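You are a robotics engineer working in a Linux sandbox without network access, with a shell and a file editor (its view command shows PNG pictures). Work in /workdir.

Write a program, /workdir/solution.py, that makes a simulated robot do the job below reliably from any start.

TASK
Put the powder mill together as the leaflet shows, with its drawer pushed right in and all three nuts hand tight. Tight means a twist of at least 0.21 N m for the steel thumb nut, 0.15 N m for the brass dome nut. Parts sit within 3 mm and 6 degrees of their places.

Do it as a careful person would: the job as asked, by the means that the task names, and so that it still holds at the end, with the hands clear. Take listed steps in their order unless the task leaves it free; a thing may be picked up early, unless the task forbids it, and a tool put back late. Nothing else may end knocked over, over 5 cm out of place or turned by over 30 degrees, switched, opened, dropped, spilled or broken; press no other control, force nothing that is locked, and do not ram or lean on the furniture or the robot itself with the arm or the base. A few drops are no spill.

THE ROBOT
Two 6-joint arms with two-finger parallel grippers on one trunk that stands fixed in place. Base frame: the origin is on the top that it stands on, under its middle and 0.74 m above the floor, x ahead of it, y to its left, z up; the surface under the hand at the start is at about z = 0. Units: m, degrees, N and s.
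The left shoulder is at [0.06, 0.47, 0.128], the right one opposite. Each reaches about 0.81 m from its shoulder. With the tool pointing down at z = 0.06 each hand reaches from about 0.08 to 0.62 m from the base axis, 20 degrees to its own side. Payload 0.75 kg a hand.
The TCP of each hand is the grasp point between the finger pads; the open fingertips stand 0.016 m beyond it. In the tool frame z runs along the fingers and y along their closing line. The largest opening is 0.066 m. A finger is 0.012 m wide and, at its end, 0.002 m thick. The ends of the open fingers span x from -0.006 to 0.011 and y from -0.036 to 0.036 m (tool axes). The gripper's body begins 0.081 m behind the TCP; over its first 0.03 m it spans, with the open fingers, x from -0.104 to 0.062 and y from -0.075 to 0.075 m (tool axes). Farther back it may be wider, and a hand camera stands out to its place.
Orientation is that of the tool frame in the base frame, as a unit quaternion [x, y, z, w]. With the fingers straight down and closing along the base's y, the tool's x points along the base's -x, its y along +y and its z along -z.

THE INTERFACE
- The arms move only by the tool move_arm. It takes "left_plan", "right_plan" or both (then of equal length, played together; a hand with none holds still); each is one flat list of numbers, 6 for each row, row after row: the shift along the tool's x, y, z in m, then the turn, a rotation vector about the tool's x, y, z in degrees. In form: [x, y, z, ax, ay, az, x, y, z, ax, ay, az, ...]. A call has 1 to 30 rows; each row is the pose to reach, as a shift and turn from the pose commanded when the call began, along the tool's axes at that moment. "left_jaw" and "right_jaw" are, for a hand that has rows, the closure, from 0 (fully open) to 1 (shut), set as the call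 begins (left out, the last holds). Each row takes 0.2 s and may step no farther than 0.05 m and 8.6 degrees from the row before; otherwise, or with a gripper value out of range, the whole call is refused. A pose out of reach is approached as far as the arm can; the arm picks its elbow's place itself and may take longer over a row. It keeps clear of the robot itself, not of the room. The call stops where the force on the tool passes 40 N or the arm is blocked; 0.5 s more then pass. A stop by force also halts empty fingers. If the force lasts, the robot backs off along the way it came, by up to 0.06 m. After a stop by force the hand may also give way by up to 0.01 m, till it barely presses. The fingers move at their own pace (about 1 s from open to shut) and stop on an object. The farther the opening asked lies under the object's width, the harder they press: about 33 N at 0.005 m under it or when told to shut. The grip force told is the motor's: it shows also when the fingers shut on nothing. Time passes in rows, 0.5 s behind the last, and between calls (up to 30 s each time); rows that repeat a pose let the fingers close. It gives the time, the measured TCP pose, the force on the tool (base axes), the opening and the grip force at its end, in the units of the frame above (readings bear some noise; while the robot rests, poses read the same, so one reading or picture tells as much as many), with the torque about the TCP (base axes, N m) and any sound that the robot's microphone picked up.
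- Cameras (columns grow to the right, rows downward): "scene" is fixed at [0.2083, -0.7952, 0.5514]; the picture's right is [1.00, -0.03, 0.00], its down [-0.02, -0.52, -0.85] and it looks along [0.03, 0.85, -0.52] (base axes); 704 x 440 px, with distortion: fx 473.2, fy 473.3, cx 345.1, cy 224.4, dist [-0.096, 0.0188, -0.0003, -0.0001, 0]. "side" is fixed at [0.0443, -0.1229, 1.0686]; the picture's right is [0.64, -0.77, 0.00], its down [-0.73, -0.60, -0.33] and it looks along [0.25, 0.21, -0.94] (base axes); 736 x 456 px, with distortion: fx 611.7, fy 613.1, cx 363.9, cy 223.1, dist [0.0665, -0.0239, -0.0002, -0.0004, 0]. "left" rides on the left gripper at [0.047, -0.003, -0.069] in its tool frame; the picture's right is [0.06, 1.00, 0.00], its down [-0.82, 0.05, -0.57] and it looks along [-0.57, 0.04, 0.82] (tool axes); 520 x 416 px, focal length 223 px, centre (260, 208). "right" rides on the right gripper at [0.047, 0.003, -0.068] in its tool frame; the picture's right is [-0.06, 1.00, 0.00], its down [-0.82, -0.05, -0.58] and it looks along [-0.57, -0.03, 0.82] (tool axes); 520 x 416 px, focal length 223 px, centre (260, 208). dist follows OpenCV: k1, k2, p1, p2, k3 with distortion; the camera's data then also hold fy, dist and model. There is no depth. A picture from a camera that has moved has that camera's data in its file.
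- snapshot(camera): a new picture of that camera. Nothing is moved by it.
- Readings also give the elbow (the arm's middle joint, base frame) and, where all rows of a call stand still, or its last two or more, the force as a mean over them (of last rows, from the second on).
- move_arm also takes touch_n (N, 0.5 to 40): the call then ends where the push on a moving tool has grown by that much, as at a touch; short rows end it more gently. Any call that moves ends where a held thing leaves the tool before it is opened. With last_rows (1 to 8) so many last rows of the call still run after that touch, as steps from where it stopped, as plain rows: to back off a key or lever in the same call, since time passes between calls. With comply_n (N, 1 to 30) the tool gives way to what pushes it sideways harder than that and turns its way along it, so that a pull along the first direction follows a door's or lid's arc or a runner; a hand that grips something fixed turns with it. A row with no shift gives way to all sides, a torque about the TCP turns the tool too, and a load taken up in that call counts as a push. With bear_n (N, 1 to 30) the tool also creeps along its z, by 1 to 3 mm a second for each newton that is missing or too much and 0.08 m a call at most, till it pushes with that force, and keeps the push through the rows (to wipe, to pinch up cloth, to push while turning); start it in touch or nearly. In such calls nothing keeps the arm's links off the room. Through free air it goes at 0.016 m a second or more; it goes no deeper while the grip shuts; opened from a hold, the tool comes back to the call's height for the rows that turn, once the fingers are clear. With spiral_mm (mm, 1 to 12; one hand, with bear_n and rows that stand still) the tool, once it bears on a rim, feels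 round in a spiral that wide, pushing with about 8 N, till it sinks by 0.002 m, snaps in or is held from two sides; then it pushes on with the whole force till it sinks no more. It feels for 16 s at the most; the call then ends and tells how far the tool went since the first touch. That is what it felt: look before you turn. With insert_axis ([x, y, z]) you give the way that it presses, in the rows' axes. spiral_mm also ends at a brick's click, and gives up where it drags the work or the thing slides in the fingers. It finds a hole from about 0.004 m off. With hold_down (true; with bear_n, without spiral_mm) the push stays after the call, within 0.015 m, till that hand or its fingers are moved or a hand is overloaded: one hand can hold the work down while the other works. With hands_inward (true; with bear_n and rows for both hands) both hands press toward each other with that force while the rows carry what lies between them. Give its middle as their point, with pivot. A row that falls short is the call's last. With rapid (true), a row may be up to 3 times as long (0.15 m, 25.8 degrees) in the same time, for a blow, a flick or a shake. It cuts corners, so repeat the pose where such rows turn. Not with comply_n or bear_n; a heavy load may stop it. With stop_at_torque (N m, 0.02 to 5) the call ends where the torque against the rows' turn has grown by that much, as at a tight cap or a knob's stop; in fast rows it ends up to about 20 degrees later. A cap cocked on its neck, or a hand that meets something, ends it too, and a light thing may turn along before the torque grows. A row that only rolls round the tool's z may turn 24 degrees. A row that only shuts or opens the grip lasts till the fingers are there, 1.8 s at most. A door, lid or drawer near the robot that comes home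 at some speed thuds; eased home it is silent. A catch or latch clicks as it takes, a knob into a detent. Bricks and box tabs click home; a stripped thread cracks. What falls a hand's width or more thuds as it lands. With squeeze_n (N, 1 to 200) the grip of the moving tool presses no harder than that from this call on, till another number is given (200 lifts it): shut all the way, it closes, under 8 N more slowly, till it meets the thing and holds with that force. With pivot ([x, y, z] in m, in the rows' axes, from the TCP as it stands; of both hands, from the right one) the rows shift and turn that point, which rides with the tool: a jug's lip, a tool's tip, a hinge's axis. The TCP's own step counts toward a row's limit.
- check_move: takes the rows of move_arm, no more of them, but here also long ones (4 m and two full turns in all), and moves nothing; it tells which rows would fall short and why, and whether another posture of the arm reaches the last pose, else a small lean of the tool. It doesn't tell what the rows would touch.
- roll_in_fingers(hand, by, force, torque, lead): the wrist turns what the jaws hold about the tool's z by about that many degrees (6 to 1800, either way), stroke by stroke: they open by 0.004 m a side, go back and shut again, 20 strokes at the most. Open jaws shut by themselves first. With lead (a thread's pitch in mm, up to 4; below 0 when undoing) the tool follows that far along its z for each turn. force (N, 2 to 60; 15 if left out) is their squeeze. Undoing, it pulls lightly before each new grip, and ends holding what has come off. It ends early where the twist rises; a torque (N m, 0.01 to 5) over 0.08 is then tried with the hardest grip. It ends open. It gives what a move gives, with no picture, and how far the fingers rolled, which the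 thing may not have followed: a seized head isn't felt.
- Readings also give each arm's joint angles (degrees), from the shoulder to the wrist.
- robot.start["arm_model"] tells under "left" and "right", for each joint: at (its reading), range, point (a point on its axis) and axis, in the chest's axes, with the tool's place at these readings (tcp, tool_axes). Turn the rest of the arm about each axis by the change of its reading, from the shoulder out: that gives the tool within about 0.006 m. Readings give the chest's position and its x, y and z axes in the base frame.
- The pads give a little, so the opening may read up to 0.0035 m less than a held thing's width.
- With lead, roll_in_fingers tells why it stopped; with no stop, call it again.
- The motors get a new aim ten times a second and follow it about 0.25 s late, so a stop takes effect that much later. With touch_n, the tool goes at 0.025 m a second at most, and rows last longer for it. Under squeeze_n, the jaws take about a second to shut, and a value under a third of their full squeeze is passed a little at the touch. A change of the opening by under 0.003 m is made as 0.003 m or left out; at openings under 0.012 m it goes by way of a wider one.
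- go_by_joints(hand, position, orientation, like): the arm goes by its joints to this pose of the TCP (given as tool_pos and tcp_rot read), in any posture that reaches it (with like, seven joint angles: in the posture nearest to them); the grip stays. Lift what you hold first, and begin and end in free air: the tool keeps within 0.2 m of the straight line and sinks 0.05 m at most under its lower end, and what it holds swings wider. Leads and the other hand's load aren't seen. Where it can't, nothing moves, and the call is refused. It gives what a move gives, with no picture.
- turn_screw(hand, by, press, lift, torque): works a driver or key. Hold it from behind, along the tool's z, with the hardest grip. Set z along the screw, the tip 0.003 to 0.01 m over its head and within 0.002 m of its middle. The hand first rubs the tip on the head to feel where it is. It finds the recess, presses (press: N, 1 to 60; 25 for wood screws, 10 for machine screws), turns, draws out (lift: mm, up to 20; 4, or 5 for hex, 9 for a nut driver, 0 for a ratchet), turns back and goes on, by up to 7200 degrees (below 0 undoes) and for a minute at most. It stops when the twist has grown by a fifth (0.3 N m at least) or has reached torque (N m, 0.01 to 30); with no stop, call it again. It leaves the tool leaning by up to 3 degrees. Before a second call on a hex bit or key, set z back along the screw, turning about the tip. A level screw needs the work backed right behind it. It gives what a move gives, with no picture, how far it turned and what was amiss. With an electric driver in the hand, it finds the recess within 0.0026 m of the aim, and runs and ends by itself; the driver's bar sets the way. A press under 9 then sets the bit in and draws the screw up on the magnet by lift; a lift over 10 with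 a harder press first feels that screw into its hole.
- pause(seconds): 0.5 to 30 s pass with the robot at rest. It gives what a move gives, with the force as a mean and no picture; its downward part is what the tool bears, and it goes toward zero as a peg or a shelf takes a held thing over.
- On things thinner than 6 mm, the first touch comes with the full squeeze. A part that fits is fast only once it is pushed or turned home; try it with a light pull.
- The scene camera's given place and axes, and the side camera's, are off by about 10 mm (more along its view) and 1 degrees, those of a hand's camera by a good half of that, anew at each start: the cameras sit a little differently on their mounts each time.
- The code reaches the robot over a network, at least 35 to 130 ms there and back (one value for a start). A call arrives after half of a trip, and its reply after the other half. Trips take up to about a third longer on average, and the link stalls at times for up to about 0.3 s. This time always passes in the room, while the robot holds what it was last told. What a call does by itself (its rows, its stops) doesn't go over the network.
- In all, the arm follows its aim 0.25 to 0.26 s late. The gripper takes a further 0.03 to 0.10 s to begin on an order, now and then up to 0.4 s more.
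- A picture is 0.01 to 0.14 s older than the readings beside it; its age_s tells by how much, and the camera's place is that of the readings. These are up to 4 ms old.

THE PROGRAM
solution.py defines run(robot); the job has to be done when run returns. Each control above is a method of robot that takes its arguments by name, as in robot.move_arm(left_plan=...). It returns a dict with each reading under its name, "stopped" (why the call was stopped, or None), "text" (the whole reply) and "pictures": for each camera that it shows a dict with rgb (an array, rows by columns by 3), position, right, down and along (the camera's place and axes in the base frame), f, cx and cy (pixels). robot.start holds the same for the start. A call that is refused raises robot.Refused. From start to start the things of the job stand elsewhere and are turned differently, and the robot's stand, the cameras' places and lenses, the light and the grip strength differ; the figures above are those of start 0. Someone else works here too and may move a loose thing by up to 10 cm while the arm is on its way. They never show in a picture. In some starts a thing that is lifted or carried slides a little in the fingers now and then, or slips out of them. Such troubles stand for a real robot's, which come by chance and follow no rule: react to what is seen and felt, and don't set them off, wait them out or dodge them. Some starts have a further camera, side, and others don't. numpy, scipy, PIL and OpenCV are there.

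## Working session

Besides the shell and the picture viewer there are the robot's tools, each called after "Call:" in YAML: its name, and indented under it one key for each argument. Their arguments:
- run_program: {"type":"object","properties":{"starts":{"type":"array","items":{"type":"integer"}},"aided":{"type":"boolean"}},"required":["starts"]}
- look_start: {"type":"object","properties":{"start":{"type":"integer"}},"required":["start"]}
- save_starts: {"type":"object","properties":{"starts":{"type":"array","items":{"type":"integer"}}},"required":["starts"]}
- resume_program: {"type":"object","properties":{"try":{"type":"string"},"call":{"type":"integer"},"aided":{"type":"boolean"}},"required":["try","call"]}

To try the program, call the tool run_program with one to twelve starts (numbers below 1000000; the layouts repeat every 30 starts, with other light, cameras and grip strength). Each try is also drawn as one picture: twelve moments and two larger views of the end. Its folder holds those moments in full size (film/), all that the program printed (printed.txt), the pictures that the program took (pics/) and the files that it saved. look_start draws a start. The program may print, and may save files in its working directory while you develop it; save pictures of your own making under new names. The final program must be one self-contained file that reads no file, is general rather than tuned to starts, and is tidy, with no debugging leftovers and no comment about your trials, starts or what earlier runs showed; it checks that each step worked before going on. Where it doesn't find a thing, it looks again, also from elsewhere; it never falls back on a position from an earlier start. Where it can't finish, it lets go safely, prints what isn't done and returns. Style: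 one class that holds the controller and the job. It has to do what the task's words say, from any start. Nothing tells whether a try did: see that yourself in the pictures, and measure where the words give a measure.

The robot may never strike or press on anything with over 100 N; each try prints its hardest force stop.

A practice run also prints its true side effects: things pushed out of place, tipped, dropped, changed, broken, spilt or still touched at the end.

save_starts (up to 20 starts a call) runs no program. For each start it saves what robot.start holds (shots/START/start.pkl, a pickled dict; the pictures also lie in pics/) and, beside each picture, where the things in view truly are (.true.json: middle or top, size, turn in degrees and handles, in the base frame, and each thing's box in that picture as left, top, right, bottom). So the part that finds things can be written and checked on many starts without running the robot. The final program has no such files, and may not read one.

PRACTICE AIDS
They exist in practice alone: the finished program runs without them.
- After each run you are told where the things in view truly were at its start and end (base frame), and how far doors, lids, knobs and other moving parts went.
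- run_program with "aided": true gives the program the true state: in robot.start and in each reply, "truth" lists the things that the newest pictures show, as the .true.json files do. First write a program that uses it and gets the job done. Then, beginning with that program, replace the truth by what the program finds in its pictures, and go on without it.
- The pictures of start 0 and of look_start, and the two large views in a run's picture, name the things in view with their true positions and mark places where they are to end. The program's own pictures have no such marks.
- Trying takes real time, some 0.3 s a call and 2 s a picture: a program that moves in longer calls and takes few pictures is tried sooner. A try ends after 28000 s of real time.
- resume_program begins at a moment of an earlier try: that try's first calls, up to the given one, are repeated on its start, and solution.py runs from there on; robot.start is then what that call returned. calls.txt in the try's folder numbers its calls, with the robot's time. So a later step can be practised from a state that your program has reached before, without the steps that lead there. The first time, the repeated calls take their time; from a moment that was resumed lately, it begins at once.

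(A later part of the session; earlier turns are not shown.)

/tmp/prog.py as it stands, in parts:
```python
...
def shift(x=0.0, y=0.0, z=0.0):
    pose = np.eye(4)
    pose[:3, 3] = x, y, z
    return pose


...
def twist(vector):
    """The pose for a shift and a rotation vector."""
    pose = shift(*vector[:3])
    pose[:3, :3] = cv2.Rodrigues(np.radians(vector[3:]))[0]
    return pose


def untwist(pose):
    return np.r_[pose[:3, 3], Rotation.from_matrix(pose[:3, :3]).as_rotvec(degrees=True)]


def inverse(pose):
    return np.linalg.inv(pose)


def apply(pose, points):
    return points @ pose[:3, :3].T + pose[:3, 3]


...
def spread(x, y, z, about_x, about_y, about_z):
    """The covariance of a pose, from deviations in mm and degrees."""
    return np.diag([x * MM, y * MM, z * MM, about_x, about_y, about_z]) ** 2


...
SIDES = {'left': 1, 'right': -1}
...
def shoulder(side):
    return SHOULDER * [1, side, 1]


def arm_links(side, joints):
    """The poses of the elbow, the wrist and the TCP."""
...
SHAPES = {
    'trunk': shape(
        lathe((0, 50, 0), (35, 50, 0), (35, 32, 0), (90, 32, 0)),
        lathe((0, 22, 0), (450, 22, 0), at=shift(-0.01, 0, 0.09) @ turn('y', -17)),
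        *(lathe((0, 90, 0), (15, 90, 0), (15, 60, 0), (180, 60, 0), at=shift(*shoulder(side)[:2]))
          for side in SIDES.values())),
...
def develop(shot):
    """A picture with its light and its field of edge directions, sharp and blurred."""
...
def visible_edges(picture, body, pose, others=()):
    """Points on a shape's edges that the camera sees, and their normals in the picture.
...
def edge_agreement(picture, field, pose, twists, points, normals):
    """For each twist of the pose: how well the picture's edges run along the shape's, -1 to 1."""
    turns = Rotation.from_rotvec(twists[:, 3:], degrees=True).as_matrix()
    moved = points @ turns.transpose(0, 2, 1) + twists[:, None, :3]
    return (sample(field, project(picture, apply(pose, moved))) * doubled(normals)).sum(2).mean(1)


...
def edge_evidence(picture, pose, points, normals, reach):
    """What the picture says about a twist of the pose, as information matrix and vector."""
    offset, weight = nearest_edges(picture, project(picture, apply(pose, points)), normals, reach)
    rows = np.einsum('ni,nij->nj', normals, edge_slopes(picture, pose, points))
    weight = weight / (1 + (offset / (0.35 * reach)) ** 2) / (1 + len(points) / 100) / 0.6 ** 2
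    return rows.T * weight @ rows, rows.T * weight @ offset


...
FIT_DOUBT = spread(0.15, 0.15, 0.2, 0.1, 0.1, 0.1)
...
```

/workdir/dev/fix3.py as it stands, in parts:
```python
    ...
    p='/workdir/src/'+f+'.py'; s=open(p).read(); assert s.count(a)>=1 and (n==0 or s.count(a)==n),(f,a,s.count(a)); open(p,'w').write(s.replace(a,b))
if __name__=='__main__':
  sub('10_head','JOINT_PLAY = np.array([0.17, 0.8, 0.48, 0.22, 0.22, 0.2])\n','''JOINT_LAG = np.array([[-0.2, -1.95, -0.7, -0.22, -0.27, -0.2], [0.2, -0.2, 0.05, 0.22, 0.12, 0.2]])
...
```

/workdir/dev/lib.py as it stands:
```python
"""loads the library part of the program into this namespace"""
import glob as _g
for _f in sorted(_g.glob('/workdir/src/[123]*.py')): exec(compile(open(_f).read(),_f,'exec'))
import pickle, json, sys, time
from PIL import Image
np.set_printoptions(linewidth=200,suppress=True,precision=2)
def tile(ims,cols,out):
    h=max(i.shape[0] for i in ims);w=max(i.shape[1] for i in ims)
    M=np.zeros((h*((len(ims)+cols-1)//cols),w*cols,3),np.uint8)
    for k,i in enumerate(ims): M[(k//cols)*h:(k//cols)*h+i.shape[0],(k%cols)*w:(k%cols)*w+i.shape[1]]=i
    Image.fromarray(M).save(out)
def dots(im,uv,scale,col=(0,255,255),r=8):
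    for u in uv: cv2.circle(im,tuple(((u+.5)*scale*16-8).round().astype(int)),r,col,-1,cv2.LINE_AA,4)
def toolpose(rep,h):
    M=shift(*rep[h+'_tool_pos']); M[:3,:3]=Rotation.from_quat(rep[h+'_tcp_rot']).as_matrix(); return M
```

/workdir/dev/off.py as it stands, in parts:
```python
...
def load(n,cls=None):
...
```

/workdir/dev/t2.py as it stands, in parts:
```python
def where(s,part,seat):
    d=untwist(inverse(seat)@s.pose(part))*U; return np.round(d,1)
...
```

```bash
cd /workdir/runs; for s in 31 34 35 37 38 39 40 42 58; do echo "#### $s"; awk '/===== put in the spindle/{f=1} /===== put in the hopper/{f=0} f{print}' 028_start$s/log.txt | grep -E "load|press|CONFIRM|!!" | cut -c1-150; done
```

```text
#### 31
     load true [ 1.3 -2.4 95. ] y-120 t0 est [ 0.9 -2.1 94.4] y-60 t0.2 w 0.0095
     load true [ 1.   0.6 90. ] y-119 t0 est [-0.1  0.  88.7] y-60 t0.3 w 0.0095
     load true [ 2.1 -0.3 65. ] y-120 t1 est [ 1.7 -0.4 64.6] y-60 t0.5 w 0.0095
     load true [ 2.2 -1.3 65. ] y-120 t1 est [ 2.2 -1.6 63.9] y-60 t0.7 w 0.0095
     load true [ 0.   0.5 66. ] y-120 t0 est [-0.3 -0.  65.5] y-60 t0.4 w 0.0095
  press left -0.8 F [4.2, -8.6, 10.6] off [ 3.4  0.4 -0.8  0.1  0.3 -0.1]
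     load true [ 2.3 -2.3 50. ] y-120 t2 est [ 0.4 -0.7 49.2] y-60 t1.6 w 0.0095
  CONFIRM spindle true [ 1.1 -0.4 50. ] y-120 t0 est [ 0.  0. 50.] y-60 t0.0
#### 34
     load true [-1.1 -0.6 94. ] y-120 t0 est [ 0.6 -1.5 93.2] y-60 t0.2 w 0.0097
     load true [-0.1 -0.5 89. ] y-120 t1 est [ 1.  -0.7 89.1] y-60 t0.5 w 0.0097
     load true [-1.3  1.4 65. ] y-120 t1 est [-0.4  0.1 64.2] y-60 t0.3 w 0.0097
  press left -0.6 F [-10.0, 16.0, -2.6] off [ 1.7  0.1 -0.6 -0.4  0.7  0.1]
     load true [-0.1 -0.5 50. ] y-120 t2 est [ 0.6 -0.8 49.7] y-60 t1.2 w 0.0097
  CONFIRM spindle true [-1.2  0.4 50. ] y-120 t0 est [ 0.  0. 50.] y-60 t0.0
#### 35
     load true [ 0.5  2.8 93. ] y-180 t1 est [-1.1  2.9 93. ] y120 t1.1 w 0.0096
     load true [ 0.2 -0.2 86. ] y-180 t1 est [ 0.7  0.4 85.8] y120 t0.5 w 0.0096
     load true [ 1.2 -0.3 63. ] y-180 t0 est [ 0.3  0.2 62.9] y120 t0.2 w 0.0096
  press left -0.2 F [0.3, -0.5, 8.3] off [-2.1  0.2 -0.2 -0.1 -0.6  0. ]
     load true [ 0.9 -2.3 50. ] y-180 t1 est [ 0.2 -0.7 50.1] y120 t1.3 w 0.0096
  CONFIRM spindle true [ 1.2 -0.3 50. ] y-180 t0 est [ 0. -0. 50.] y120 t0.0
#### 37
     load true [ 0.3 -2.4 96. ] y-120 t0 est [ 1.5 -2.2 95.8] y-60 t0.4 w 0.0097
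     load true [ 0.   0.5 87. ] y-120 t1 est [-0.2  1.1 85.8] y-60 t0.4 w 0.0097
     load true [-1.9  0.4 63. ] y-120 t1 est [-1.2  0.3 62.2] y-60 t0.2 w 0.0097
  press left -0.0 F [-0.5, 3.4, 5.0] off [ 1.4  1.4 -0.   0.5  0.9 -0.2]
     load true [ 1.2 -1.4 50. ] y-120 t2 est [ 0.7 -0.1 49.8] y-60 t1.4 w 0.0097
  CONFIRM spindle true [ 0.1 -0.5 50. ] y-120 t0 est [ 0.  0. 50.] y-60 t0.0
#### 38
     load true [-2.   1.6 96. ] y-120 t1 est [ 0.8  1.  95. ] y-60 t0.4 w 0.0096
     load true [-3.1  0.7 91. ] y-121 t0 est [-0.7  0.1 90.5] y-60 t0.5 w 0.0096
     load true [-3.1  0.7 67. ] y-121 t0 est [-0.2 -0.8 66.3] y-60 t0.7 w 0.0096
  press left 11.7 F [-8.0, 14.0, 2.2] off [ 3.6 -1.3 11.7  0.1 -0.5 -0.3]
     load true [-3.2 -1.3 61. ] y-121 t2 est [-1.3 -1.  62. ] y-60 t0.9 w 0.0096
     load true [-2.3 -2.4 61. ] y-120 t2 est [-1.2 -0.6 61.9] y-60 t1.5 w 0.0096
     load true [-2.1  0.6 66. ] y-120 t1 est [ 0.6  0.7 66.3] y-60 t0.2 w 0.0096
  press left 0.4 F [2.2, -5.2, 11.2] off [ 2.   0.1  0.4  0.2  1.1 -0.1]
     load true [-1.3 -2.5 50. ] y-120 t2 est [-0.1  1.  50.3] y-60 t2.5 w 0.0096
  CONFIRM spindle true [-2.2 -0.4 50. ] y-121 t0 est [ 0. -0. 50.] y-60 t0.0
#### 39
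     load true [-0.5  0.3 96. ] y-120 t0 est [-0.5 -0.2 95.8] y120 t0.1 w 0.0096
     load true [-0.4 -0.7 87. ] y-120 t0 est [-0.6 -0.4 87.9] y120 t0.2 w 0.0096
     load true [ 1.3  1.6 66. ] y-120 t0 est [ 0.2  0.1 66.9] y120 t0.4 w 0.0096
  press left 1.7 F [1.4, -1.1, 11.3] off [-1.8 -0.2  1.7  0.2 -0.7 -0.2]
     load true [ 1.8 -1.4 50. ] y-120 t1 est [ 0.2 -0.  51.5] y120 t1.6 w 0.0096
  CONFIRM spindle true [ 0.6 -0.6 50. ] y-120 t0 est [-0.  0. 50.] y120 t0.0
#### 40
     load true [-3.3 -1.2 95. ] y-1 t1 est [-2.1 -1.6 93.9] y-60 t0.9 w 0.0096
     load true [-3.5 -0.2 90. ] y-1 t0 est [-1.1 -0.2 88.7] y-60 t0.3 w 0.0096
     load true [-0.5  0.3 66. ] y-1 t0 est [ 1.8  0.1 65.7] y-60 t0.5 w 0.0096
     load true [-0.8  2.3 67. ] y-0 t0 est [ 2.2  2.3 66.9] y-60 t0.2 w 0.0096
     load true [-1.7  1.1 67. ] y-0 t0 est [ 0.   0.3 66.2] y-60 t0.6 w 0.0096
  press left -0.4 F [-6.0, 12.0, 2.4] off [ 0.5 -0.5 -0.4 -0.7  1.   0.3]
     load true [-1.2 -1.9 50. ] y-1 t2 est [-0.5 -0.9 49.5] y-60 t1.3 w 0.0096
  CONFIRM spindle true [-2.5 -0.  50. ] y-0 t0 est [-0.  0. 50.] y-60 t0.0
#### 42
     load true [-3.5  1.3 95. ] y120 t1 est [-5.4  1.  94.4] y-180 t1.3 w 0.0097
     load true [-0.4 -1.6 91. ] y120 t1 est [-0.5 -0.7 90.4] y180 t0.2 w 0.0097
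     load true [ 0.6 -0.5 64. ] y120 t0 est [-0.1  0.1 64.2] y180 t0.2 w 0.0097
  press left -0.2 F [-7.6, 17.4, 2.4] off [-1.9  0.3 -0.2 -1.2  0.2 -0.4]
     load true [ 1.7 -2.5 50. ] y119 t2 est [-0.3  0.3 49.8] y180 t1.7 w 0.0097
  CONFIRM spindle true [ 0.6 -0.5 50. ] y119 t0 est [-0. -0. 50.] y180 t0.0
#### 58
     load true [-2.3 -3.6 94. ] y-121 t0 est [ 0.5 -4.1 92.3] y-60 t0.3 w 0.0096
     load true [-1.6 -1.4 91. ] y-121 t1 est [ 0.5 -0.9 89.7] y-60 t0.3 w 0.0096
     load true [-1.6 -1.4 67. ] y-121 t2 est [ 1.9 -4.3 66.5] y-60 t2.5 w 0.0096
     load true [-2.6 -1.6 66. ] y-121 t0 est [ 0.3 -2.1 65.7] y-60 t0.5 w 0.0096
     load true [-3.1  1.4 66. ] y-121 t1 est [-1.1  1.  65.5] y-60 t0.1 w 0.0096
  press left -0.0 F [1.5, -4.0, 8.7] off [ 1.7  0.1 -0.  -0.1  0.9 -0.2]
     load true [-0.5 -2.2 50. ] y-121 t2 est [-0.1  0.2 50. ] y-60 t1.9 w 0.0096
  CONFIRM spindle true [-1.8 -0.4 50. ] y-121 t0 est [-0. -0. 50.] y-60 t0.0
```

```bash
cd /workdir/dev; cat > lg2.py <<'E'
from off import *
import glob
R=[dict(r,run=f[-11:-9]) for f in sorted(glob.glob('../runs/%s*/lags.pkl'%sys.argv[1])) for r in pickle.load(open(f,'rb')) if r['free']]
A=np.array([[-0.25,-0.15,-0.44,-0.13,-0.26,-0.2],[0.25,0.42,0.31,0.11,0.21,0.2]]); B=np.array([[0,-5.16,-1.16,0,0,0],[0,-1.39,-0.46,0,0,0]])
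for r in R:
    side=SIDES[r['arm']]; e,wr,t=arm_links(side,r['j1']); rad=np.linalg.norm((wr[:3,3]-shoulder(side))[:2])
    r['w']=np.sign(r['goal']-r['prev'])*((r['j1']-r['j0'])*np.sign(r['goal']-r['prev'])>.2); L=A+B*rad
    r['res']=np.where(r['w']==0,np.nan,r['aim']-r['j1']-np.where(r['w']<0,*L)); r['size']=np.abs(r['goal']-r['j0']); r['last']=np.abs(r['goal']-r['prev'])
def show(key):
    for k in sorted(set(str(key(r)) for r in R)):
        S=[r for r in R if str(key(r))==k]; res=np.array([r['res'] for r in S]); w=np.array([r['w'] for r in S])
        print(f'{k:14}',len(S),np.nanmedian(np.where(w<0,res,np.nan),0),np.nanmedian(np.where(w>0,res,np.nan),0))
show(lambda r:r['run']+r['arm'][0]); show(lambda r:r['load'])
for j in (1,2,4):
  for lo,hi in ((0,.5),(.5,1),(1,2),(2,5),(5,400)):
    print(j,lo,hi,[ (lambda v:(len(v),round(float(np.median(v)),2),round(float(1.48*np.median(abs(v-np.median(v)))),2)))(np.array([r['res'][j] for r in R if r['w'][j]==w and lo<=r['size'][j]<hi]+[0])) for w in (-1,1)])
E
python lg2.py 028 2>/dev/null
```

```text
30l            40 [ 0.09 -0.07 -0.04 -0.01 -0.12 -0.03] [0.06 0.02 0.11 0.06 0.05 0.12]
30r            7 [ 0.15  0.16 -0.04  0.02  0.09 -0.05] [-0.05  0.03 -0.05 -0.05 -0.09  0.4 ]
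31l            166 [ 0.05 -0.14  0.11 -0.02 -0.02 -0.  ] [-0.05 -0.08 -0.01 -0.04 -0.08  0.09]
31r            157 [ 0.1   0.2   0.08  0.04 -0.02  0.07] [-0.04  0.05 -0.11 -0.1   0.02  0.08]
34l            121 [ 0.1   0.03 -0.23  0.01  0.09  0.09] [-0.01  0.06 -0.04 -0.06  0.1   0.09]
34r            164 [ 0.04 -0.01  0.07  0.02 -0.08  0.11] [-0.03  0.02  0.05 -0.08 -0.11  0.13]
35l            52 [ 0.02  0.04  0.37 -0.07 -0.21  0.02] [-0.12 -0.05  0.1  -0.07  0.07  0.09]
35r            233 [ 0.05  0.03 -0.04 -0.02 -0.05  0.1 ] [-0.05  0.05  0.08 -0.04  0.08  0.02]
36l            16 [ 0.05  0.    0.01  0.11 -0.05 -0.25] [-0.2   0.02 -0.02 -0.09 -0.11  0.06]
36r            64 [ 0.02 -0.12  0.2   0.04  0.09 -0.06] [-0.15 -0.11  0.08  0.01 -0.09  0.03]
37l            167 [ 0.08  0.    0.06  0.01 -0.09 -0.05] [-0.07 -0.06  0.19  0.02 -0.03 -0.02]
37r            138 [ 0.02 -0.   -0.16 -0.02  0.08  0.06] [-0.01  0.03 -0.06 -0.02  0.04  0.11]
38l            183 [-0.04  0.15 -0.12 -0.02  0.06  0.06] [-0.03 -0.06 -0.07  0.01 -0.04 -0.03]
38r            166 [0.01 0.01 0.03 0.05 0.18 0.08] [-0.07  0.   -0.17  0.04 -0.02  0.09]
39l            116 [ 0.04  0.1   0.17  0.11 -0.04  0.05] [-0.04 -0.15 -0.03 -0.01  0.02  0.06]
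39r            179 [ 0.07 -0.11  0.03  0.02 -0.1   0.16] [ 0.13  0.15 -0.02 -0.02  0.02  0.1 ]
40l            99 [ 0.06  0.01 -0.03  0.08  0.07 -0.11] [-0.1  -0.06 -0.02  0.08 -0.12 -0.02]
40r            226 [ 0.02  0.01 -0.01  0.12 -0.04  0.04] [-0.02  0.05  0.05  0.    0.03  0.01]
41l            39 [ 0.09 -0.15  0.06  0.16 -0.08 -0.06] [-0.02  0.1   0.01  0.04 -0.1   0.13]
41r            21 [-0.15 -0.03 -0.18 -0.16  0.17 -0.21] [ 0.04  0.14  0.07 -0.07 -0.13  0.  ]
42l            129 [-0.02 -0.08  0.01  0.04  0.01 -0.05] [ 0.07 -0.01  0.05  0.04  0.01  0.25]
42r            163 [ 0.04 -0.01 -0.06  0.04 -0.01  0.07] [-0.05  0.02 -0.07 -0.02  0.07 -0.02]
58l            114 [-0.03  0.04 -0.07  0.07 -0.01  0.02] [ 0.    0.07 -0.01  0.06 -0.07  0.1 ]
58r            193 [ 0.1   0.05  0.05 -0.01  0.05  0.1 ] [ 0.06 -0.06 -0.05 -0.08 -0.04  0.01]
None           1842 [ 0.02  0.06 -0.    0.02 -0.02  0.04] [-0.02  0.02 -0.   -0.01  0.01  0.07]
bridge bar     152 [ 0.17 -0.26  0.    0.14  0.12  0.16] [-0.05 -0.17 -0.2   0.02 -0.05  0.07]
collar         114 [-0.01 -0.01  0.06  0.02  0.03  0.05] [-0.09 -0.03  0.   -0.05 -0.01 -0.01]
crank          108 [ 0.11 -0.12  0.11  0.04 -0.04  0.01] [ 0.07 -0.08  0.15 -0.03 -0.09  0.16]
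dome nut       61 [ 0.16  0.03 -0.06  0.1   0.04  0.26] [-0.02  0.19 -0.1  -0.17  0.09  0.16]
drawer         104 [-0.01 -0.08  0.03 -0.01 -0.06  0.01] [-0.25  0.05 -0.08  0.04  0.05 -0.11]
hopper         147 [ 0.13 -0.24 -0.09 -0.02 -0.06 -0.15] [-0.08 -0.16 -0.21 -0.11 -0.02 -0.1 ]
ring burr      140 [ 0.08 -0.17 -0.01  0.09  0.21  0.14] [-0.07 -0.16  0.04 -0.    0.01 -0.09]
spindle        128 [ 0.2  -0.08 -0.04  0.07  0.02  0.14] [-0.08 -0.13 -0.06 -0.1  -0.08 -0.07]
thumb nut 1    67 [ 0.07 -0.06  0.01  0.01 -0.    0.06] [-0.05 -0.1   0.1  -0.02  0.08 -0.03]
thumb nut 2    90 [ 0.08  0.06  0.12  0.1  -0.04  0.12] [-0.05  0.02 -0.11 -0.04 -0.12  0.1 ]
1 0 0.5 [(211, 0.05, 0.31), (166, -0.11, 0.25)]
1 0.5 1 [(100, -0.05, 0.29), (73, 0.02, 0.18)]
1 1 2 [(63, -0.1, 0.21), (137, -0.02, 0.18)]
1 2 5 [(230, -0.01, 0.24), (215, 0.01, 0.19)]
1 5 400 [(263, 0.04, 0.21), (253, 0.07, 0.31)]
2 0 0.5 [(19, 0.17, 0.25), (21, -0.3, 0.42)]
2 0.5 1 [(9, -0.05, 0.28), (51, -0.07, 0.27)]
2 1 2 [(50, 0.12, 0.28), (220, 0.05, 0.27)]
2 2 5 [(182, 0.01, 0.27), (217, -0.03, 0.33)]
2 5 400 [(329, -0.06, 0.54), (347, -0.01, 0.26)]
4 0 0.5 [(337, 0.09, 0.24), (290, -0.11, 0.2)]
4 0.5 1 [(101, -0.07, 0.28), (64, 0.02, 0.23)]
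4 1 2 [(114, 0.01, 0.29), (39, 0.03, 0.28)]
4 2 5 [(337, -0.04, 0.26), (112, -0.0, 0.24)]
4 5 400 [(296, -0.06, 0.23), (437, 0.08, 0.27)]
```

```bash
cd /workdir/runs; for s in 31 34 35 37 38 39 40 42 58; do echo "#### $s $(awk '/=====/{t=$0; sub(/===== /,"",t); sub(/ #.*/,"",t)} /settle/{e=$NF; if(!(t in m)||e<m[t])m[t]=e} END{for(k in m) if(m[k]<45) printf "%s:%d; ",k,m[k]}' 028_start$s/log.txt)"; done; for s in 31 34; do echo "### $s"; grep -n -B7 -A3 -E "force on|N" 028_start$s/log.txt | grep -B7 -A3 -E "force" | cut -c1-220 | head -70; done
```

```text
#### 31 turn the crank to its place:24; put in the ring burr:42; tighten the dome nut:28; put in the crank:43; put in the collar:44; put in the spindle:36; 
#### 34 put in the thumb nut 1:35; put in the bridge bar:41; turn the crank to its place:29; tighten the dome nut:29; put in the spindle:37; 
#### 35 
#### 37 turn the crank to its place:43; tighten the dome nut:42; 
#### 38 turn the crank to its place:44; tighten the dome nut:43; put in the crank:28; 
#### 39 turn the crank to its place:35; tighten the dome nut:35; 
#### 40 put in the thumb nut 1:41; 
#### 42 turn the crank to its place:34; put in the ring burr:33; tighten the dome nut:32; 
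#### 58 put in the thumb nut 1:32; put in the bridge bar:30; tighten the dome nut:42; put in the spindle:44; 
### 31
463-  #756 fit crank True a=[0.59] d=[-0.6  0.6 -0.  -0.7 -1.4 -1.8]
464:  CRANK 103.2 true [  0.7   1.3 160. ] y103 t0 est [ -0.4  -0.6 159.9] y103 t1.5
465-  #758 fit mill True a=[0.71] d=[ 3.9 -2.9  0.9 -0.2 -0.3 -0.2]
466-    settle 5 err [ 1.   0.4 -1.4] rot 0.3 elbow 30
467-   regrip w 0.0238 true [  0.2  -1.5 180. ] y-139 t1 est [  0.   0. 178.] y0 t0.0
468-  #768 fit crank True a=[0.52] d=[ 0.7  0.2  1.   0.2 -0.1 -0.4]
469:  CRANK -147.4 true [ -1.7  -1.8 159. ] y-147 t1 est [ -0.4  -0.5 160.7] y-147 t0.3
470:  #769 move_arm {'stopped': 'stopped in row 6 (right hand): the force on the tool passed its limit at 54 N (the readings are from after the stop); the commanded pose is now the measured one'}
471-  #771 fit mill True a=[0.59] d=[ 3.5 -4.3  1.  -0.4 -0.3 -0.4]
472:  #773 move_arm {'stopped': 'stopped in row 9 (right hand): the force on the tool passed its limit at 40 N (the readings are from after the stop); the commanded pose is now the measured one'}
473:!! #773 turn the crank to its place: the right arm fell short: stopped in row 9 (right hand): the force on the tool passed its limit at 40 N (the readings are from after the stop); the commanded pose is now the measu
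474:turn the crank to its place: the right arm fell short: stopped in row 9 (right hand): the force on the tool passed its limit at 40 N (the readings are from after the stop); the commanded pose is now the measured one
475:  #777 move_arm {'stopped': 'stopped in row 4 (right hand): the force on the tool passed its limit at 40 N (the readings are from after the stop); the commanded pose is now the measured one'}
476:!! #777 turn the crank to its place: the right arm fell short: stopped in row 4 (right hand): the force on the tool passed its limit at 40 N (the readings are from after the stop); the commanded pose is now the measu
477:turn the crank to its place: the right arm fell short: stopped in row 4 (right hand): the force on the tool passed its limit at 40 N (the readings are from after the stop); the commanded pose is now the measured one
478-  #783 fit mill True a=[0.65] d=[ 3.5 -3.5  0.2 -0.3 -0.2 -0.3]
479-  #783 fit crank True a=[0.57] d=[ 0.   0.3  0.3  0.1 -1.   1.2]
480:  CRANK -145.8 true [ -1.1  -1.2 159. ] y-146 t1 est [  0.1  -0.2 160.2] y-146 t1.0
### 34
232-   regrip w 0.0269 true [ -1.8  52.5 144. ] y-75 t0 est [ -0.   52.  143.8] y0 t0.0
233-    twist 0.04 wound 160 w 0.0267 tcp [ -0.6  53.  163.1]
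234-    settle 0 err [0.3 0.1 1.7] rot 1.1 elbow 59
235-   regrip w 0.0269 true [ -1.8  52.5 143. ] y-37 t0 est [ -0.   52.  142.8] y0 t0.0
236-  #377 move_arm {'stopped': 'stopped in row 19 (left hand): the torque grew by the amount asked; the commanded pose is now the measured one'}
237-    twist 0.02 wound 111 w 0.0232 tcp [  9.1  55.1 163.7]
238:  DRAWN 0.00 idle 0.05
239:  #381 move_arm {'stopped': 'stopped in row 8 (left hand): the force on the tool passed its limit at 60 N (the readings are from after the stop); the commanded pose is now the measured one'}
240:  #384 move_arm {'stopped': 'stopped in row 21 (left hand): the force on the tool passed its limit at 40 N (the readings are from after the stop); the commanded pose is now the measured one'}
241:!! #384 tighten the thumb nut 1: the left arm fell short: stopped in row 21 (left hand): the force on the tool passed its limit at 40 N (the readings are from after the stop); the commanded pose is now the measured o
242:tighten the thumb nut 1: the left arm fell short: stopped in row 21 (left hand): the force on the tool passed its limit at 40 N (the readings are from after the stop); the commanded pose is now the measured one
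243- located collar[ 452. -108.] crank[ 254. -241.] dome nut[ 356. -180.] missing []
244-    settle 5 err [ 0.1  0.1 -1.8] rot 0.6 elbow 61
245-   regrip w 0.0267 true [ -1.8  52.5 143. ] y-125 t0 est [  0.  52. 142.] y0 t0.0
--
371-  #616 fit mill True a=[0.73] d=[-3.2 -4.5 -4.2 -0.8  0.5  0.1]
372-  #616 fit crank True a=[0.75] d=[ 0.8  0.8 -0.6  0.2  3.3 -1. ]
373:  CRANK 59.0 true [  0.4   4.2 157. ] y58 t3 est [ -0.2   0.8 159.6] y59 t3.3
374-  #618 fit mill True a=[0.73] d=[-0.   1.5 -2.4  0.3  0.2  0.2]
375-    settle 4 err [0.6 1.  0.5] rot 0.6 elbow 125
376-    settle 2 err [-0.3 -0.5 -1.1] rot 0.2 elbow 31
377-   regrip w 0.0239 true [  0.6   2.5 185. ] y-42 t1 est [  0.   0. 185.] y60 t0.0
378:  #628 move_arm {'stopped': 'stopped in row 10 (right hand): the force on the tool passed its limit at 40 N (the readings are from after the stop); the commanded pose is now the measured one'}
379-    twist 0.06 wound -18 w 0.0235 tcp [  0.7   3.9 200.5]
380-    twist 0.06 wound -9 w 0.0235 tcp [  1.4   3.9 199. ]
381-    twist 0.03 wound 0 w 0.0235 tcp [  1.9   3.7 198.8]
```

```bash
cd /workdir/dev; cat > sag0.py <<'E'
from off import *
import glob
from scipy.optimize import least_squares
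def data(run):
    out=[]
    for f in sorted(glob.glob(f'../runs/{run}/ov/*.pkl')):
        d=pickle.load(open(f,'rb'))
        if 'mill' not in d['poses']: continue
        M=d['poses']['mill'][1]
        p=develop(dict(rgb=d['rgb'],f=d['focal'],cx=260,cy=208)); p.free=np.unpackbits(d['free'])[:416*520].reshape(416,520)
        others=[(SHAPES[k],P) for n,(k,P) in d['poses'].items() if n!='mill']
        g=M
        for reach in (2.5,2,1.5):
            pts,nor=visible_edges(p,SHAPES['mill'],g,others)
            if len(pts)<40: break
            I,b=edge_evidence(p,g,pts,nor,reach); g=g@twist(np.linalg.solve(I+inverse(spread(3,3,3,1,1,1)),b))
        else:
            a=edge_agreement(p,p.field,g,np.zeros((1,6)),pts,nor)[0]
            if a>.45: out.append(dict(n=int(f[-8:-4]),arm=d['arm'],j=d['joints'],M=g,I=inverse(inverse(I+np.eye(6)*1e-3)+FIT_DOUBT),mount=inverse(d['tool'])@d['cam'],mill=d['cam']@M,w=d['width']))
    return out
if __name__=='__main__':
    from multiprocessing import Pool
    runs=[f'028_start{n}' for n in (31,34,35,37,38,39,40,42,58)]
    pickle.dump(dict(zip(runs,Pool(4).map(data,runs))),open('../tmp/sag.pkl','wb'))
E
nproc; time python sag0.py
```

```text
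2
real	0m27.901s
user	0m46.990s
sys	0m3.403s
```

```bash
cd /workdir/dev; cat > sag1.py <<'E'
from off import *
from scipy.optimize import least_squares
D=pickle.load(open('../tmp/sag.pkl','rb'))
def feats(side,j):
    e,w,t=arm_links(side,j); u=(w[:3,3]-shoulder(side))[:2]; u/=np.linalg.norm(u)
    com=apply(t,np.array([0,0,-.11])); tq=np.cross(com-w[:3,3],[0,0,-1.])
    return np.array([0,(w[:3,3]-shoulder(side))[:2]@u-.35,(com-e[:3,3])[:2]@u-.3,-side*tq@e[:3,2],tq@w[:3,1],0])
def solve(S,side,mode):
    for d in S: d['f']=feats(side,d['j']); d['L']=np.linalg.cholesky(inverse(inverse(d['I'])+spread(.7,.7,.7,.2,.2,.2))).T
    mount,mill=S[-1]['mount'],S[-1]['mill']
    pr=np.r_[[.02]*3,[2]*3,[3]*6,[.002]*3,[.5]*3,[8 if 's' in mode else 1e-4]*6,[.02 if 'g' in mode else 1e-7]*6,[.003 if 'l' in mode else 1e-8]*2]
    def res(x):
        r=[]
        for d in S:
            j=d['j']+x[6:12]+x[18:24]*d['f']+x[24:30]*(d['j']-[0,0,90,0,80,0]); e,w,T=arm_links(side,j)
            T=shift(*(x[30]*(e[:3,3]-shoulder(side))/.3+x[31]*e[:3,2]))@T
            r.append(d['L']@untwist(inverse(d['M'])@inverse(T@mount@twist(x[12:18]))@mill@twist(x[:6])))
        return np.r_[np.ravel(r),x/pr]
    o=least_squares(res,np.zeros(32),x_scale=pr,max_nfev=4)
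    return o.x,np.sqrt(np.mean(o.fun[:-32]**2))
for run,S0 in D.items():
    for arm,side in SIDES.items():
        S=[d for d in S0 if d['arm']==arm]; T=[S[0]]
        for d in S[1:]:
            if np.abs(d['j']-T[-1]['j']).max()>8: T.append(d)
        out=[solve(T,side,m) for m in ('','s','g','sgl')]
        print(run[-2:],arm[0],len(T),np.array([o[1] for o in out]),'sag',out[1][0][19:23],'gain%',out[2][0][24:30]*100,'len',out[3][0][30:]*1000,flush=True)
E
time python sag1.py
```

```text
31 l 18 [0.7  0.69 0.68 0.65] sag [-0.12 -1.35 -0.6   1.79] gain% [ 0.03  0.08  0.12 -0.05 -0.14  0.04] len [-1.08 -2.14]
31 r 23 [1.59 1.58 1.55 1.53] sag [ 0.04  1.36 -4.04 -5.51] gain% [ 0.81  0.35 -0.04 -0.57 -0.8  -0.02] len [-0.09 -1.02]
34 l 22 [0.39 0.38 0.37 0.36] sag [ 0.3  -0.1   1.07  1.02] gain% [-0.09  0.14  0.06 -0.08 -0.1   0.02] len [ 0.72 -0.26]
34 r 31 [0.98 0.95 0.98 0.94] sag [ 0.11  2.93  1.67 -4.2 ] gain% [ 0.24  0.15 -0.02 -0.28 -0.16 -0.02] len [ 0.21 -0.14]
35 l 7 [0.86 0.82 0.81 0.78] sag [ 0.92 -2.71  2.96 -1.21] gain% [ 0.51  0.87  0.44 -0.14  0.22  0.02] len [-0.53 -0.8 ]
35 r 38 [0.55 0.55 0.54 0.53] sag [-0.11 -0.91 -1.34 -0.84] gain% [-0.02  0.13  0.19  0.06 -0.02 -0.01] len [-0.37 -0.46]
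37 l 31 [0.68 0.67 0.67 0.66] sag [ 0.42 -1.39  1.1   1.13] gain% [-0.02  0.13 -0.07 -0.28 -0.03 -0.01] len [-0.2  -1.28]
37 r 17 [0.57 0.56 0.53 0.5 ] sag [ 0.51  0.69  0.03 -0.63] gain% [-0.41  0.21  0.28  0.27  0.08 -0.01] len [-0.06 -0.42]
38 l 25 [0.84 0.82 0.81 0.8 ] sag [ 0.26 -0.46  4.37  3.4 ] gain% [-0.47 -0.04  0.09 -0.12 -0.14 -0.02] len [-0.33 -0.59]
38 r 26 [1.01 1.   0.95 0.88] sag [0.8  0.33 1.05 0.97] gain% [-0.19  0.43 -0.12  0.02  0.19 -0.15] len [ 2.76 -0.91]
39 l 15 [0.79 0.77 0.77 0.73] sag [-0.24  1.66 -3.66 -2.69] gain% [-0.26 -0.46 -0.17  0.61 -0.1   0.02] len [ 0.69 -2.39]
39 r 26 [0.79 0.79 0.78 0.74] sag [-0.26  0.76  2.8  -1.33] gain% [ 0.22  0.06  0.06 -0.22 -0.17 -0.04] len [-0.57 -2.34]
40 l 15 [0.44 0.44 0.42 0.4 ] sag [ 0.07  0.2  -1.32 -2.35] gain% [-0.02  0.16  0.25  0.11  0.21  0.05] len [-0.29 -1.48]
40 r 47 [0.88 0.86 0.86 0.85] sag [ 0.25 -2.65  0.44  0.94] gain% [-0.11  0.25  0.2  -0.14 -0.27 -0.05] len [-0.12 -0.15]
42 l 17 [0.55 0.54 0.52 0.49] sag [ 0.49 -1.   -0.64 -1.09] gain% [-0.09  0.37  0.32  0.01  0.16 -0.02] len [-0.35 -0.31]
42 r 33 [0.61 0.6  0.58 0.57] sag [-0.4   0.23 -1.08 -0.57] gain% [ 0.06  0.04  0.24  0.13  0.12 -0.05] len [0.66 0.74]
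58 l 15 [0.45 0.44 0.44 0.41] sag [ 0.31 -0.08 -1.55 -0.92] gain% [-0.17  0.13  0.09  0.31  0.06 -0.01] len [ 1.07 -0.71]
58 r 34 [0.61 0.61 0.6  0.6 ] sag [-0.01  0.24  0.45 -0.87] gain% [-0.15 -0.09  0.03  0.01 -0.01  0.02] len [-0.05 -0.32]
real	0m31.193s
user	0m32.378s
sys	0m0.069s
```

```bash
cd /workdir/dev; cat > sag2.py <<'E'
from off import *
from scipy.optimize import least_squares
D=pickle.load(open('../tmp/sag.pkl','rb'))
S=[d for d in D['028_start'+sys.argv[1]] if d['arm']==sys.argv[2]]; side=SIDES[sys.argv[2]]
for d in S: d['L']=np.linalg.cholesky(inverse(inverse(d['I'])+spread(.7,.7,.7,.2,.2,.2))).T
mount,mill=S[-1]['mount'],S[-1]['mill']; pr=np.r_[[.02]*3,[2]*3,[3]*6,[.002]*3,[.5]*3]
def pred(d,x): return inverse(arm_links(side,d['j']+x[6:12])[2]@mount@twist(x[12:18]))@mill@twist(x[:6])
def res(x): return np.r_[np.ravel([d['L']@untwist(inverse(d['M'])@pred(d,x)) for d in S]),x/pr]
x=least_squares(res,np.zeros(18),x_scale=pr,max_nfev=12,loss='soft_l1').x; print(x[6:12],x[12:]*U)
for d in S:
    P=pred(d,x); a,b=inverse(P)@inverse(mount),inverse(d['M'])@inverse(mount)
    print(d['n'],d['j'].round(),'tcp err',((b-a)[:3,3]*1000).round(1),'rot',(a[:3,:3]@untwist(inverse(a)@b)[3:]).round(1),'tcp',(b[:3,3]*1000).round())
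E
python sag2.py 31 right
```

```text
[-1.16  0.35  0.19  5.31 -1.2  -0.81] [ 0.07 -0.11  0.32 -0.02  0.03 -0.02]
181 [101.  12. 117. -97.  80. -50.] tcp err [ 0.4 -0.1  0.7] rot [0.2 0.  0.1] tcp [-142.  -67.  199.]
188 [101.  12. 117. -97.  80. -50.] tcp err [0.5 0.1 0.7] rot [0.2 0.  0.2] tcp [-142.  -67.  198.]
195 [101.  12. 117. -97.  80. -50.] tcp err [0.5 0.1 0.6] rot [ 0.2 -0.   0.1] tcp [-142.  -67.  198.]
201 [101.  12. 117. -97.  80. -50.] tcp err [0.5 0.2 0.6] rot [0.2 0.  0.1] tcp [-142.  -67.  198.]
207 [101.  12. 117. -97.  80. -50.] tcp err [0.5 0.2 0.6] rot [0.2 0.  0.1] tcp [-142.  -66.  198.]
215 [101.  12. 117. -97.  80. -50.] tcp err [0.5 0.1 0.5] rot [ 0.2 -0.   0.2] tcp [-142.  -67.  198.]
219 [101.  12. 117. -97.  80. -50.] tcp err [0.5 0.1 0.6] rot [0.2 0.  0.2] tcp [-142.  -67.  198.]
258 [ 42.  23.  93.   0.  57. 152.] tcp err [ 0.9 -0.2 -0.8] rot [0.1 0.3 0.2] tcp [  82. -144.   54.]
260 [ 42.  25.  94.   0.  54. 151.] tcp err [ 1.   1.8 -0.4] rot [-1.9  0.7  0.5] tcp [  85. -143.   33.]
268 [ 42.  25.  93.   0.  56. 150.] tcp err [1.2 2.1 0.1] rot [-2.1  0.9  0.5] tcp [  85. -145.   38.]
270 [ 59.  34.  42.  -1.  97. 153.] tcp err [-0.4 -0.9 -0.1] rot [ 0.2 -0.2  0. ] tcp [ -1.  -8. 216.]
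276 [ 59.  33.  45.   0.  95. 152.] tcp err [-0.3 -0.5  0.2] rot [ 0.2 -0.2  0. ] tcp [  0.  -8. 212.]
282 [ 59.  33.  48.  -0.  92. 152.] tcp err [-0.3 -0.6  0.2] rot [ 0.2 -0.2  0.1] tcp [ -0.  -7. 196.]
286 [ 59.  33.  53.   0.  87. 152.] tcp err [ 0.4 -0.5 -0.2] rot [ 0.2 -0.   0.1] tcp [  0.  -7. 175.]
296 [ 59.  33.  57.   0.  83. 151.] tcp err [ 0.  -0.2 -0. ] rot [-0.  -0.1  0. ] tcp [  0.  -6. 146.]
299 [ 59.  34.  51.   0.  90. 151.] tcp err [-0.2  0.2  0.3] rot [-0.1 -0.2  0.1] tcp [  0.  -5. 179.]
333 [ 60.   8. 113.  -5.  60. -60.] tcp err [2.2 1.9 5.5] rot [-3.   0.5  0.8] tcp [ -76. -168.   65.]
335 [ 60.  11. 114.  -5.  56. -61.] tcp err [ 0.1 -1.6  0.1] rot [-0.   0.   0.1] tcp [ -75. -170.   36.]
339 [ 60.  10. 113.  -4.  57. -62.] tcp err [-1.3  2.6  6.6] rot [-3.9 -0.4 -0.3] tcp [ -76. -162.   57.]
341 [ 58.  33.  50.  -5. 100.   1.] tcp err [ 0.2 -0.3  0.1] rot [ 0.1 -0.   0. ] tcp [  3. -50. 186.]
347 [59. 32. 52. -6. 99.  2.] tcp err [ 0.3 -0.   0.2] rot [ 0. -0. -0.] tcp [  1. -49. 181.]
351 [ 59.  34.  51.  -6. 100.   2.] tcp err [0.4 0.2 0.3] rot [-0.1 -0.  -0. ] tcp [  1. -49. 175.]
353 [ 59.  34.  49.  -5. 102.   2.] tcp err [ 0.3 -0.2  0.1] rot [ 0.1 -0.  -0. ] tcp [  0. -48. 177.]
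358 [ 59.  34.  50.  -5. 102.   2.] tcp err [ 0.4 -0.   0.5] rot [ 0. -0. -0.] tcp [  0. -50. 178.]
362 [ 59.  35.  49.  -6. 102.   2.] tcp err [0.6 0.1 0.2] rot [-0.   0.1 -0. ] tcp [  1. -50. 176.]
364 [ 59.  35.  47.  -6. 104.   2.] tcp err [ 0.4 -0.5 -0.1] rot [ 0.1 -0.  -0.1] tcp [  1. -49. 177.]
368 [ 59.  35.  47.  -6. 103.   2.] tcp err [ 0.3 -0.4  0.3] rot [ 0.1 -0.  -0. ] tcp [  1. -48. 180.]
374 [ 59.  36.  48.  -6. 103.   2.] tcp err [ 0.3 -0.6  0.1] rot [ 0.2 -0.  -0. ] tcp [  2. -48. 167.]
377 [ 59.  39.  37.  -6. 111.   1.] tcp err [ 0.  -0.2 -0. ] rot [-0.  -0.  -0.1] tcp [  2. -46. 196.]
445 [  58.   30.   54.   -5.   97. -160.] tcp err [0.4 0.4 0.4] rot [-0.  -0.   0.1] tcp [  2. -53. 191.]
454 [  58.   29.   61.   -4.   92. -160.] tcp err [0.6 0.1 0.5] rot [ 0.   0.2 -0. ] tcp [  2. -54. 166.]
460 [  58.   29.   61.   -4.   92. -160.] tcp err [0.6 0.  0.5] rot [-0.   0.1 -0.1] tcp [  1. -54. 166.]
468 [  58.   29.   60.   -5.   92. -160.] tcp err [0.8 0.1 0.4] rot [-0.   0.2 -0.1] tcp [  2. -53. 165.]
475 [  58.   29.   60.   -4.   92. -160.] tcp err [0.6 0.3 0.1] rot [-0.   0.1 -0. ] tcp [  1. -53. 164.]
481 [  57.   29.   60.   -3.   92. -160.] tcp err [0.4 0.2 0. ] rot [-0.  -0.  -0.1] tcp [  2. -54. 163.]
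489 [  58.   29.   62.   -5.   90. -160.] tcp err [0.4 0.5 0.7] rot [0.  0.1 0. ] tcp [  2. -53. 161.]
503 [  58.   29.   62.   -4.   90. -160.] tcp err [-0.3  0.1  0.5] rot [ 0.2 -0.5 -0.1] tcp [ -2. -51. 161.]
512 [  59.   30.   54.   -6.   97. -140.] tcp err [-0.3  0.4  0.2] rot [-0.2 -0.2  0. ] tcp [ -2. -52. 193.]
525 [61. 35. 40. -6. 96.  4.] tcp err [-0.1 -0.5 -0. ] rot [ 0.1 -0.1  0. ] tcp [ -2.   2. 222.]
531 [61. 33. 44. -5. 93.  5.] tcp err [ 0.1 -0.2  0.1] rot [ 0.1 -0.1  0.1] tcp [  0.   0. 216.]
535 [61. 33. 48. -6. 90.  4.] tcp err [ 0.1 -0.2 -0.1] rot [ 0.1 -0.1  0.1] tcp [  0.   1. 201.]
547 [61. 32. 57. -6. 82.  5.] tcp err [ 0.8 -0.1 -0.8] rot [ 0.1  0.2 -0.1] tcp [  0.   1. 162.]
550 [61. 33. 49. -6. 89.  4.] tcp err [ 0.4 -0.3 -0.7] rot [ 0.1 -0.   0.1] tcp [ -1.   1. 191.]
598 [  41.   31.   77.  -10.   65. -152.] tcp err [-1.2  0.9  1. ] rot [-0.2  0.1  0.1] tcp [ 142. -136.   68.]
611 [ 60.  35.  41.  -3.  97. 169.] tcp err [-0.3 -0.1  0. ] rot [-0.1 -0.1 -0. ] tcp [ -1.  -6. 216.]
617 [ 60.  33.  45.  -3.  94. 168.] tcp err [ 0.2  0.5 -0.1] rot [-0.2 -0.   0.1] tcp [ -2.  -5. 212.]
622 [ 60.  34.  45.  -3.  94. 168.] tcp err [-0.2  0.4 -0.1] rot [-0.2 -0.1  0. ] tcp [ -1.  -4. 202.]
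625 [ 60.  39.  30.  -3. 105. 169.] tcp err [-0.5  0.  -0.1] rot [-0.  -0.1 -0.1] tcp [ -1.  -3. 231.]
629 [  61.   46.   19.   -5.  114. -160.] tcp err [-3.8  2.4 -1.4] rot [0.  0.2 0.2] tcp [ -5.  -6. 222.]
636 [  61.   46.   18.   -5.  114. -160.] tcp err [-4.3  2.8 -1.1] rot [0.1 0.  0.1] tcp [ -5.  -4. 222.]
643 [  61.   42.   31.   -6.  105. -160.] tcp err [-1.  -0.  -0.1] rot [ 0.1 -0.1 -0.2] tcp [ -1.  -2. 198.]
648 [  61.   42.   31.   -6.  105. -160.] tcp err [-0.8  0.  -0.1] rot [ 0.  -0.1 -0.2] tcp [ -2.  -1. 200.]
655 [  61.   42.   31.   -6.  105. -160.] tcp err [-0.5 -0.2 -0. ] rot [ 0.   0.1 -0.3] tcp [ -3.  -2. 199.]
662 [  61.   42.   33.   -6.  104. -160.] tcp err [-0.9  0.1 -0.2] rot [ 0.  -0.1 -0.3] tcp [ -2.  -2. 196.]
667 [  61.   41.   33.   -6.  104. -160.] tcp err [-0.7 -0.1 -0.2] rot [ 0.   0.  -0.3] tcp [ -3.  -3. 196.]
675 [  61.   41.   33.   -6.  104. -160.] tcp err [-0.8 -0.1 -0.4] rot [ 0.  -0.2 -0.2] tcp [ -4.  -1. 196.]
687 [  61.   45.   26.   -5.  108. -160.] tcp err [-1.4 -0.1 -0.5] rot [ 0.  -0.1 -0.3] tcp [ -2.   0. 200.]
698 [  61.   43.   31.   -6.  105. -160.] tcp err [0.1 0.  0.5] rot [ 0.   0.1 -0.2] tcp [  4.  -1. 194.]
711 [  61.   43.   29.   -6.  106. -160.] tcp err [-0.9  0.1  0.1] rot [ 0.  -0.1 -0.2] tcp [ -1.  -1. 195.]
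721 [  62.   44.   28.   -6.  107. -160.] tcp err [-0.7 -0.2 -0.2] rot [ 0.  -0.1 -0.2] tcp [ -3.   0. 193.]
734 [  62.   44.   28.   -7.  107. -160.] tcp err [-0.7 -0.5  0.1] rot [ 0.   0.1 -0.1] tcp [ -1.   0. 195.]
749 [  61.   46.   22.   -6.  111. -119.] tcp err [-0.8 -0.3  0.1] rot [ 0.1 -0.1 -0.3] tcp [  0.  -1. 205.]
756 [ 61.  49.  17.  -5. 115. -20.] tcp err [-3.9  3.6 -0.3] rot [0.2 0.2 0.3] tcp [ -5.   1. 201.]
758 [  61.   50.   15.   -5.  116. -126.] tcp err [-4.7  3.9 -1. ] rot [0.1 0.1 0.2] tcp [ -5.   1. 200.]
768 [ 61.  46.  21.  -5. 110. 126.] tcp err [-2.3  1.  -0.4] rot [ 0.   0.1 -0. ] tcp [ -2.   5. 209.]
771 [ 63.  48.  16.  -3. 117.   5.] tcp err [-3.3  3.4 -1.2] rot [0.1 0.3 0.4] tcp [-29.   3. 213.]
783 [  61.   47.   17.   -6.  115. -159.] tcp err [-4.5  3.5 -0.5] rot [0.3 0.  0.2] tcp [ -4.  -4. 219.]
785 [ 61.  48.  17.  -6. 115.  -2.] tcp err [-3.4  3.4 -1.3] rot [0.1 0.4 0.2] tcp [ -3.  -3. 209.]
794 [ 61.  46.  23.  -5. 109.   2.] tcp err [-0.5 -0.1 -0.9] rot [-0.1  0.3 -0.4] tcp [  4.   2. 198.]
796 [ 61.  46.  22.  -5. 110.   2.] tcp err [-1.1  0.2 -1.5] rot [-0.   0.4 -0.3] tcp [  4.   1. 203.]
805 [ 61.  46.  24.  -5. 108.  -3.] tcp err [-0.3 -0.5 -0.6] rot [-0.   0.2 -0.4] tcp [  2.   2. 195.]
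```

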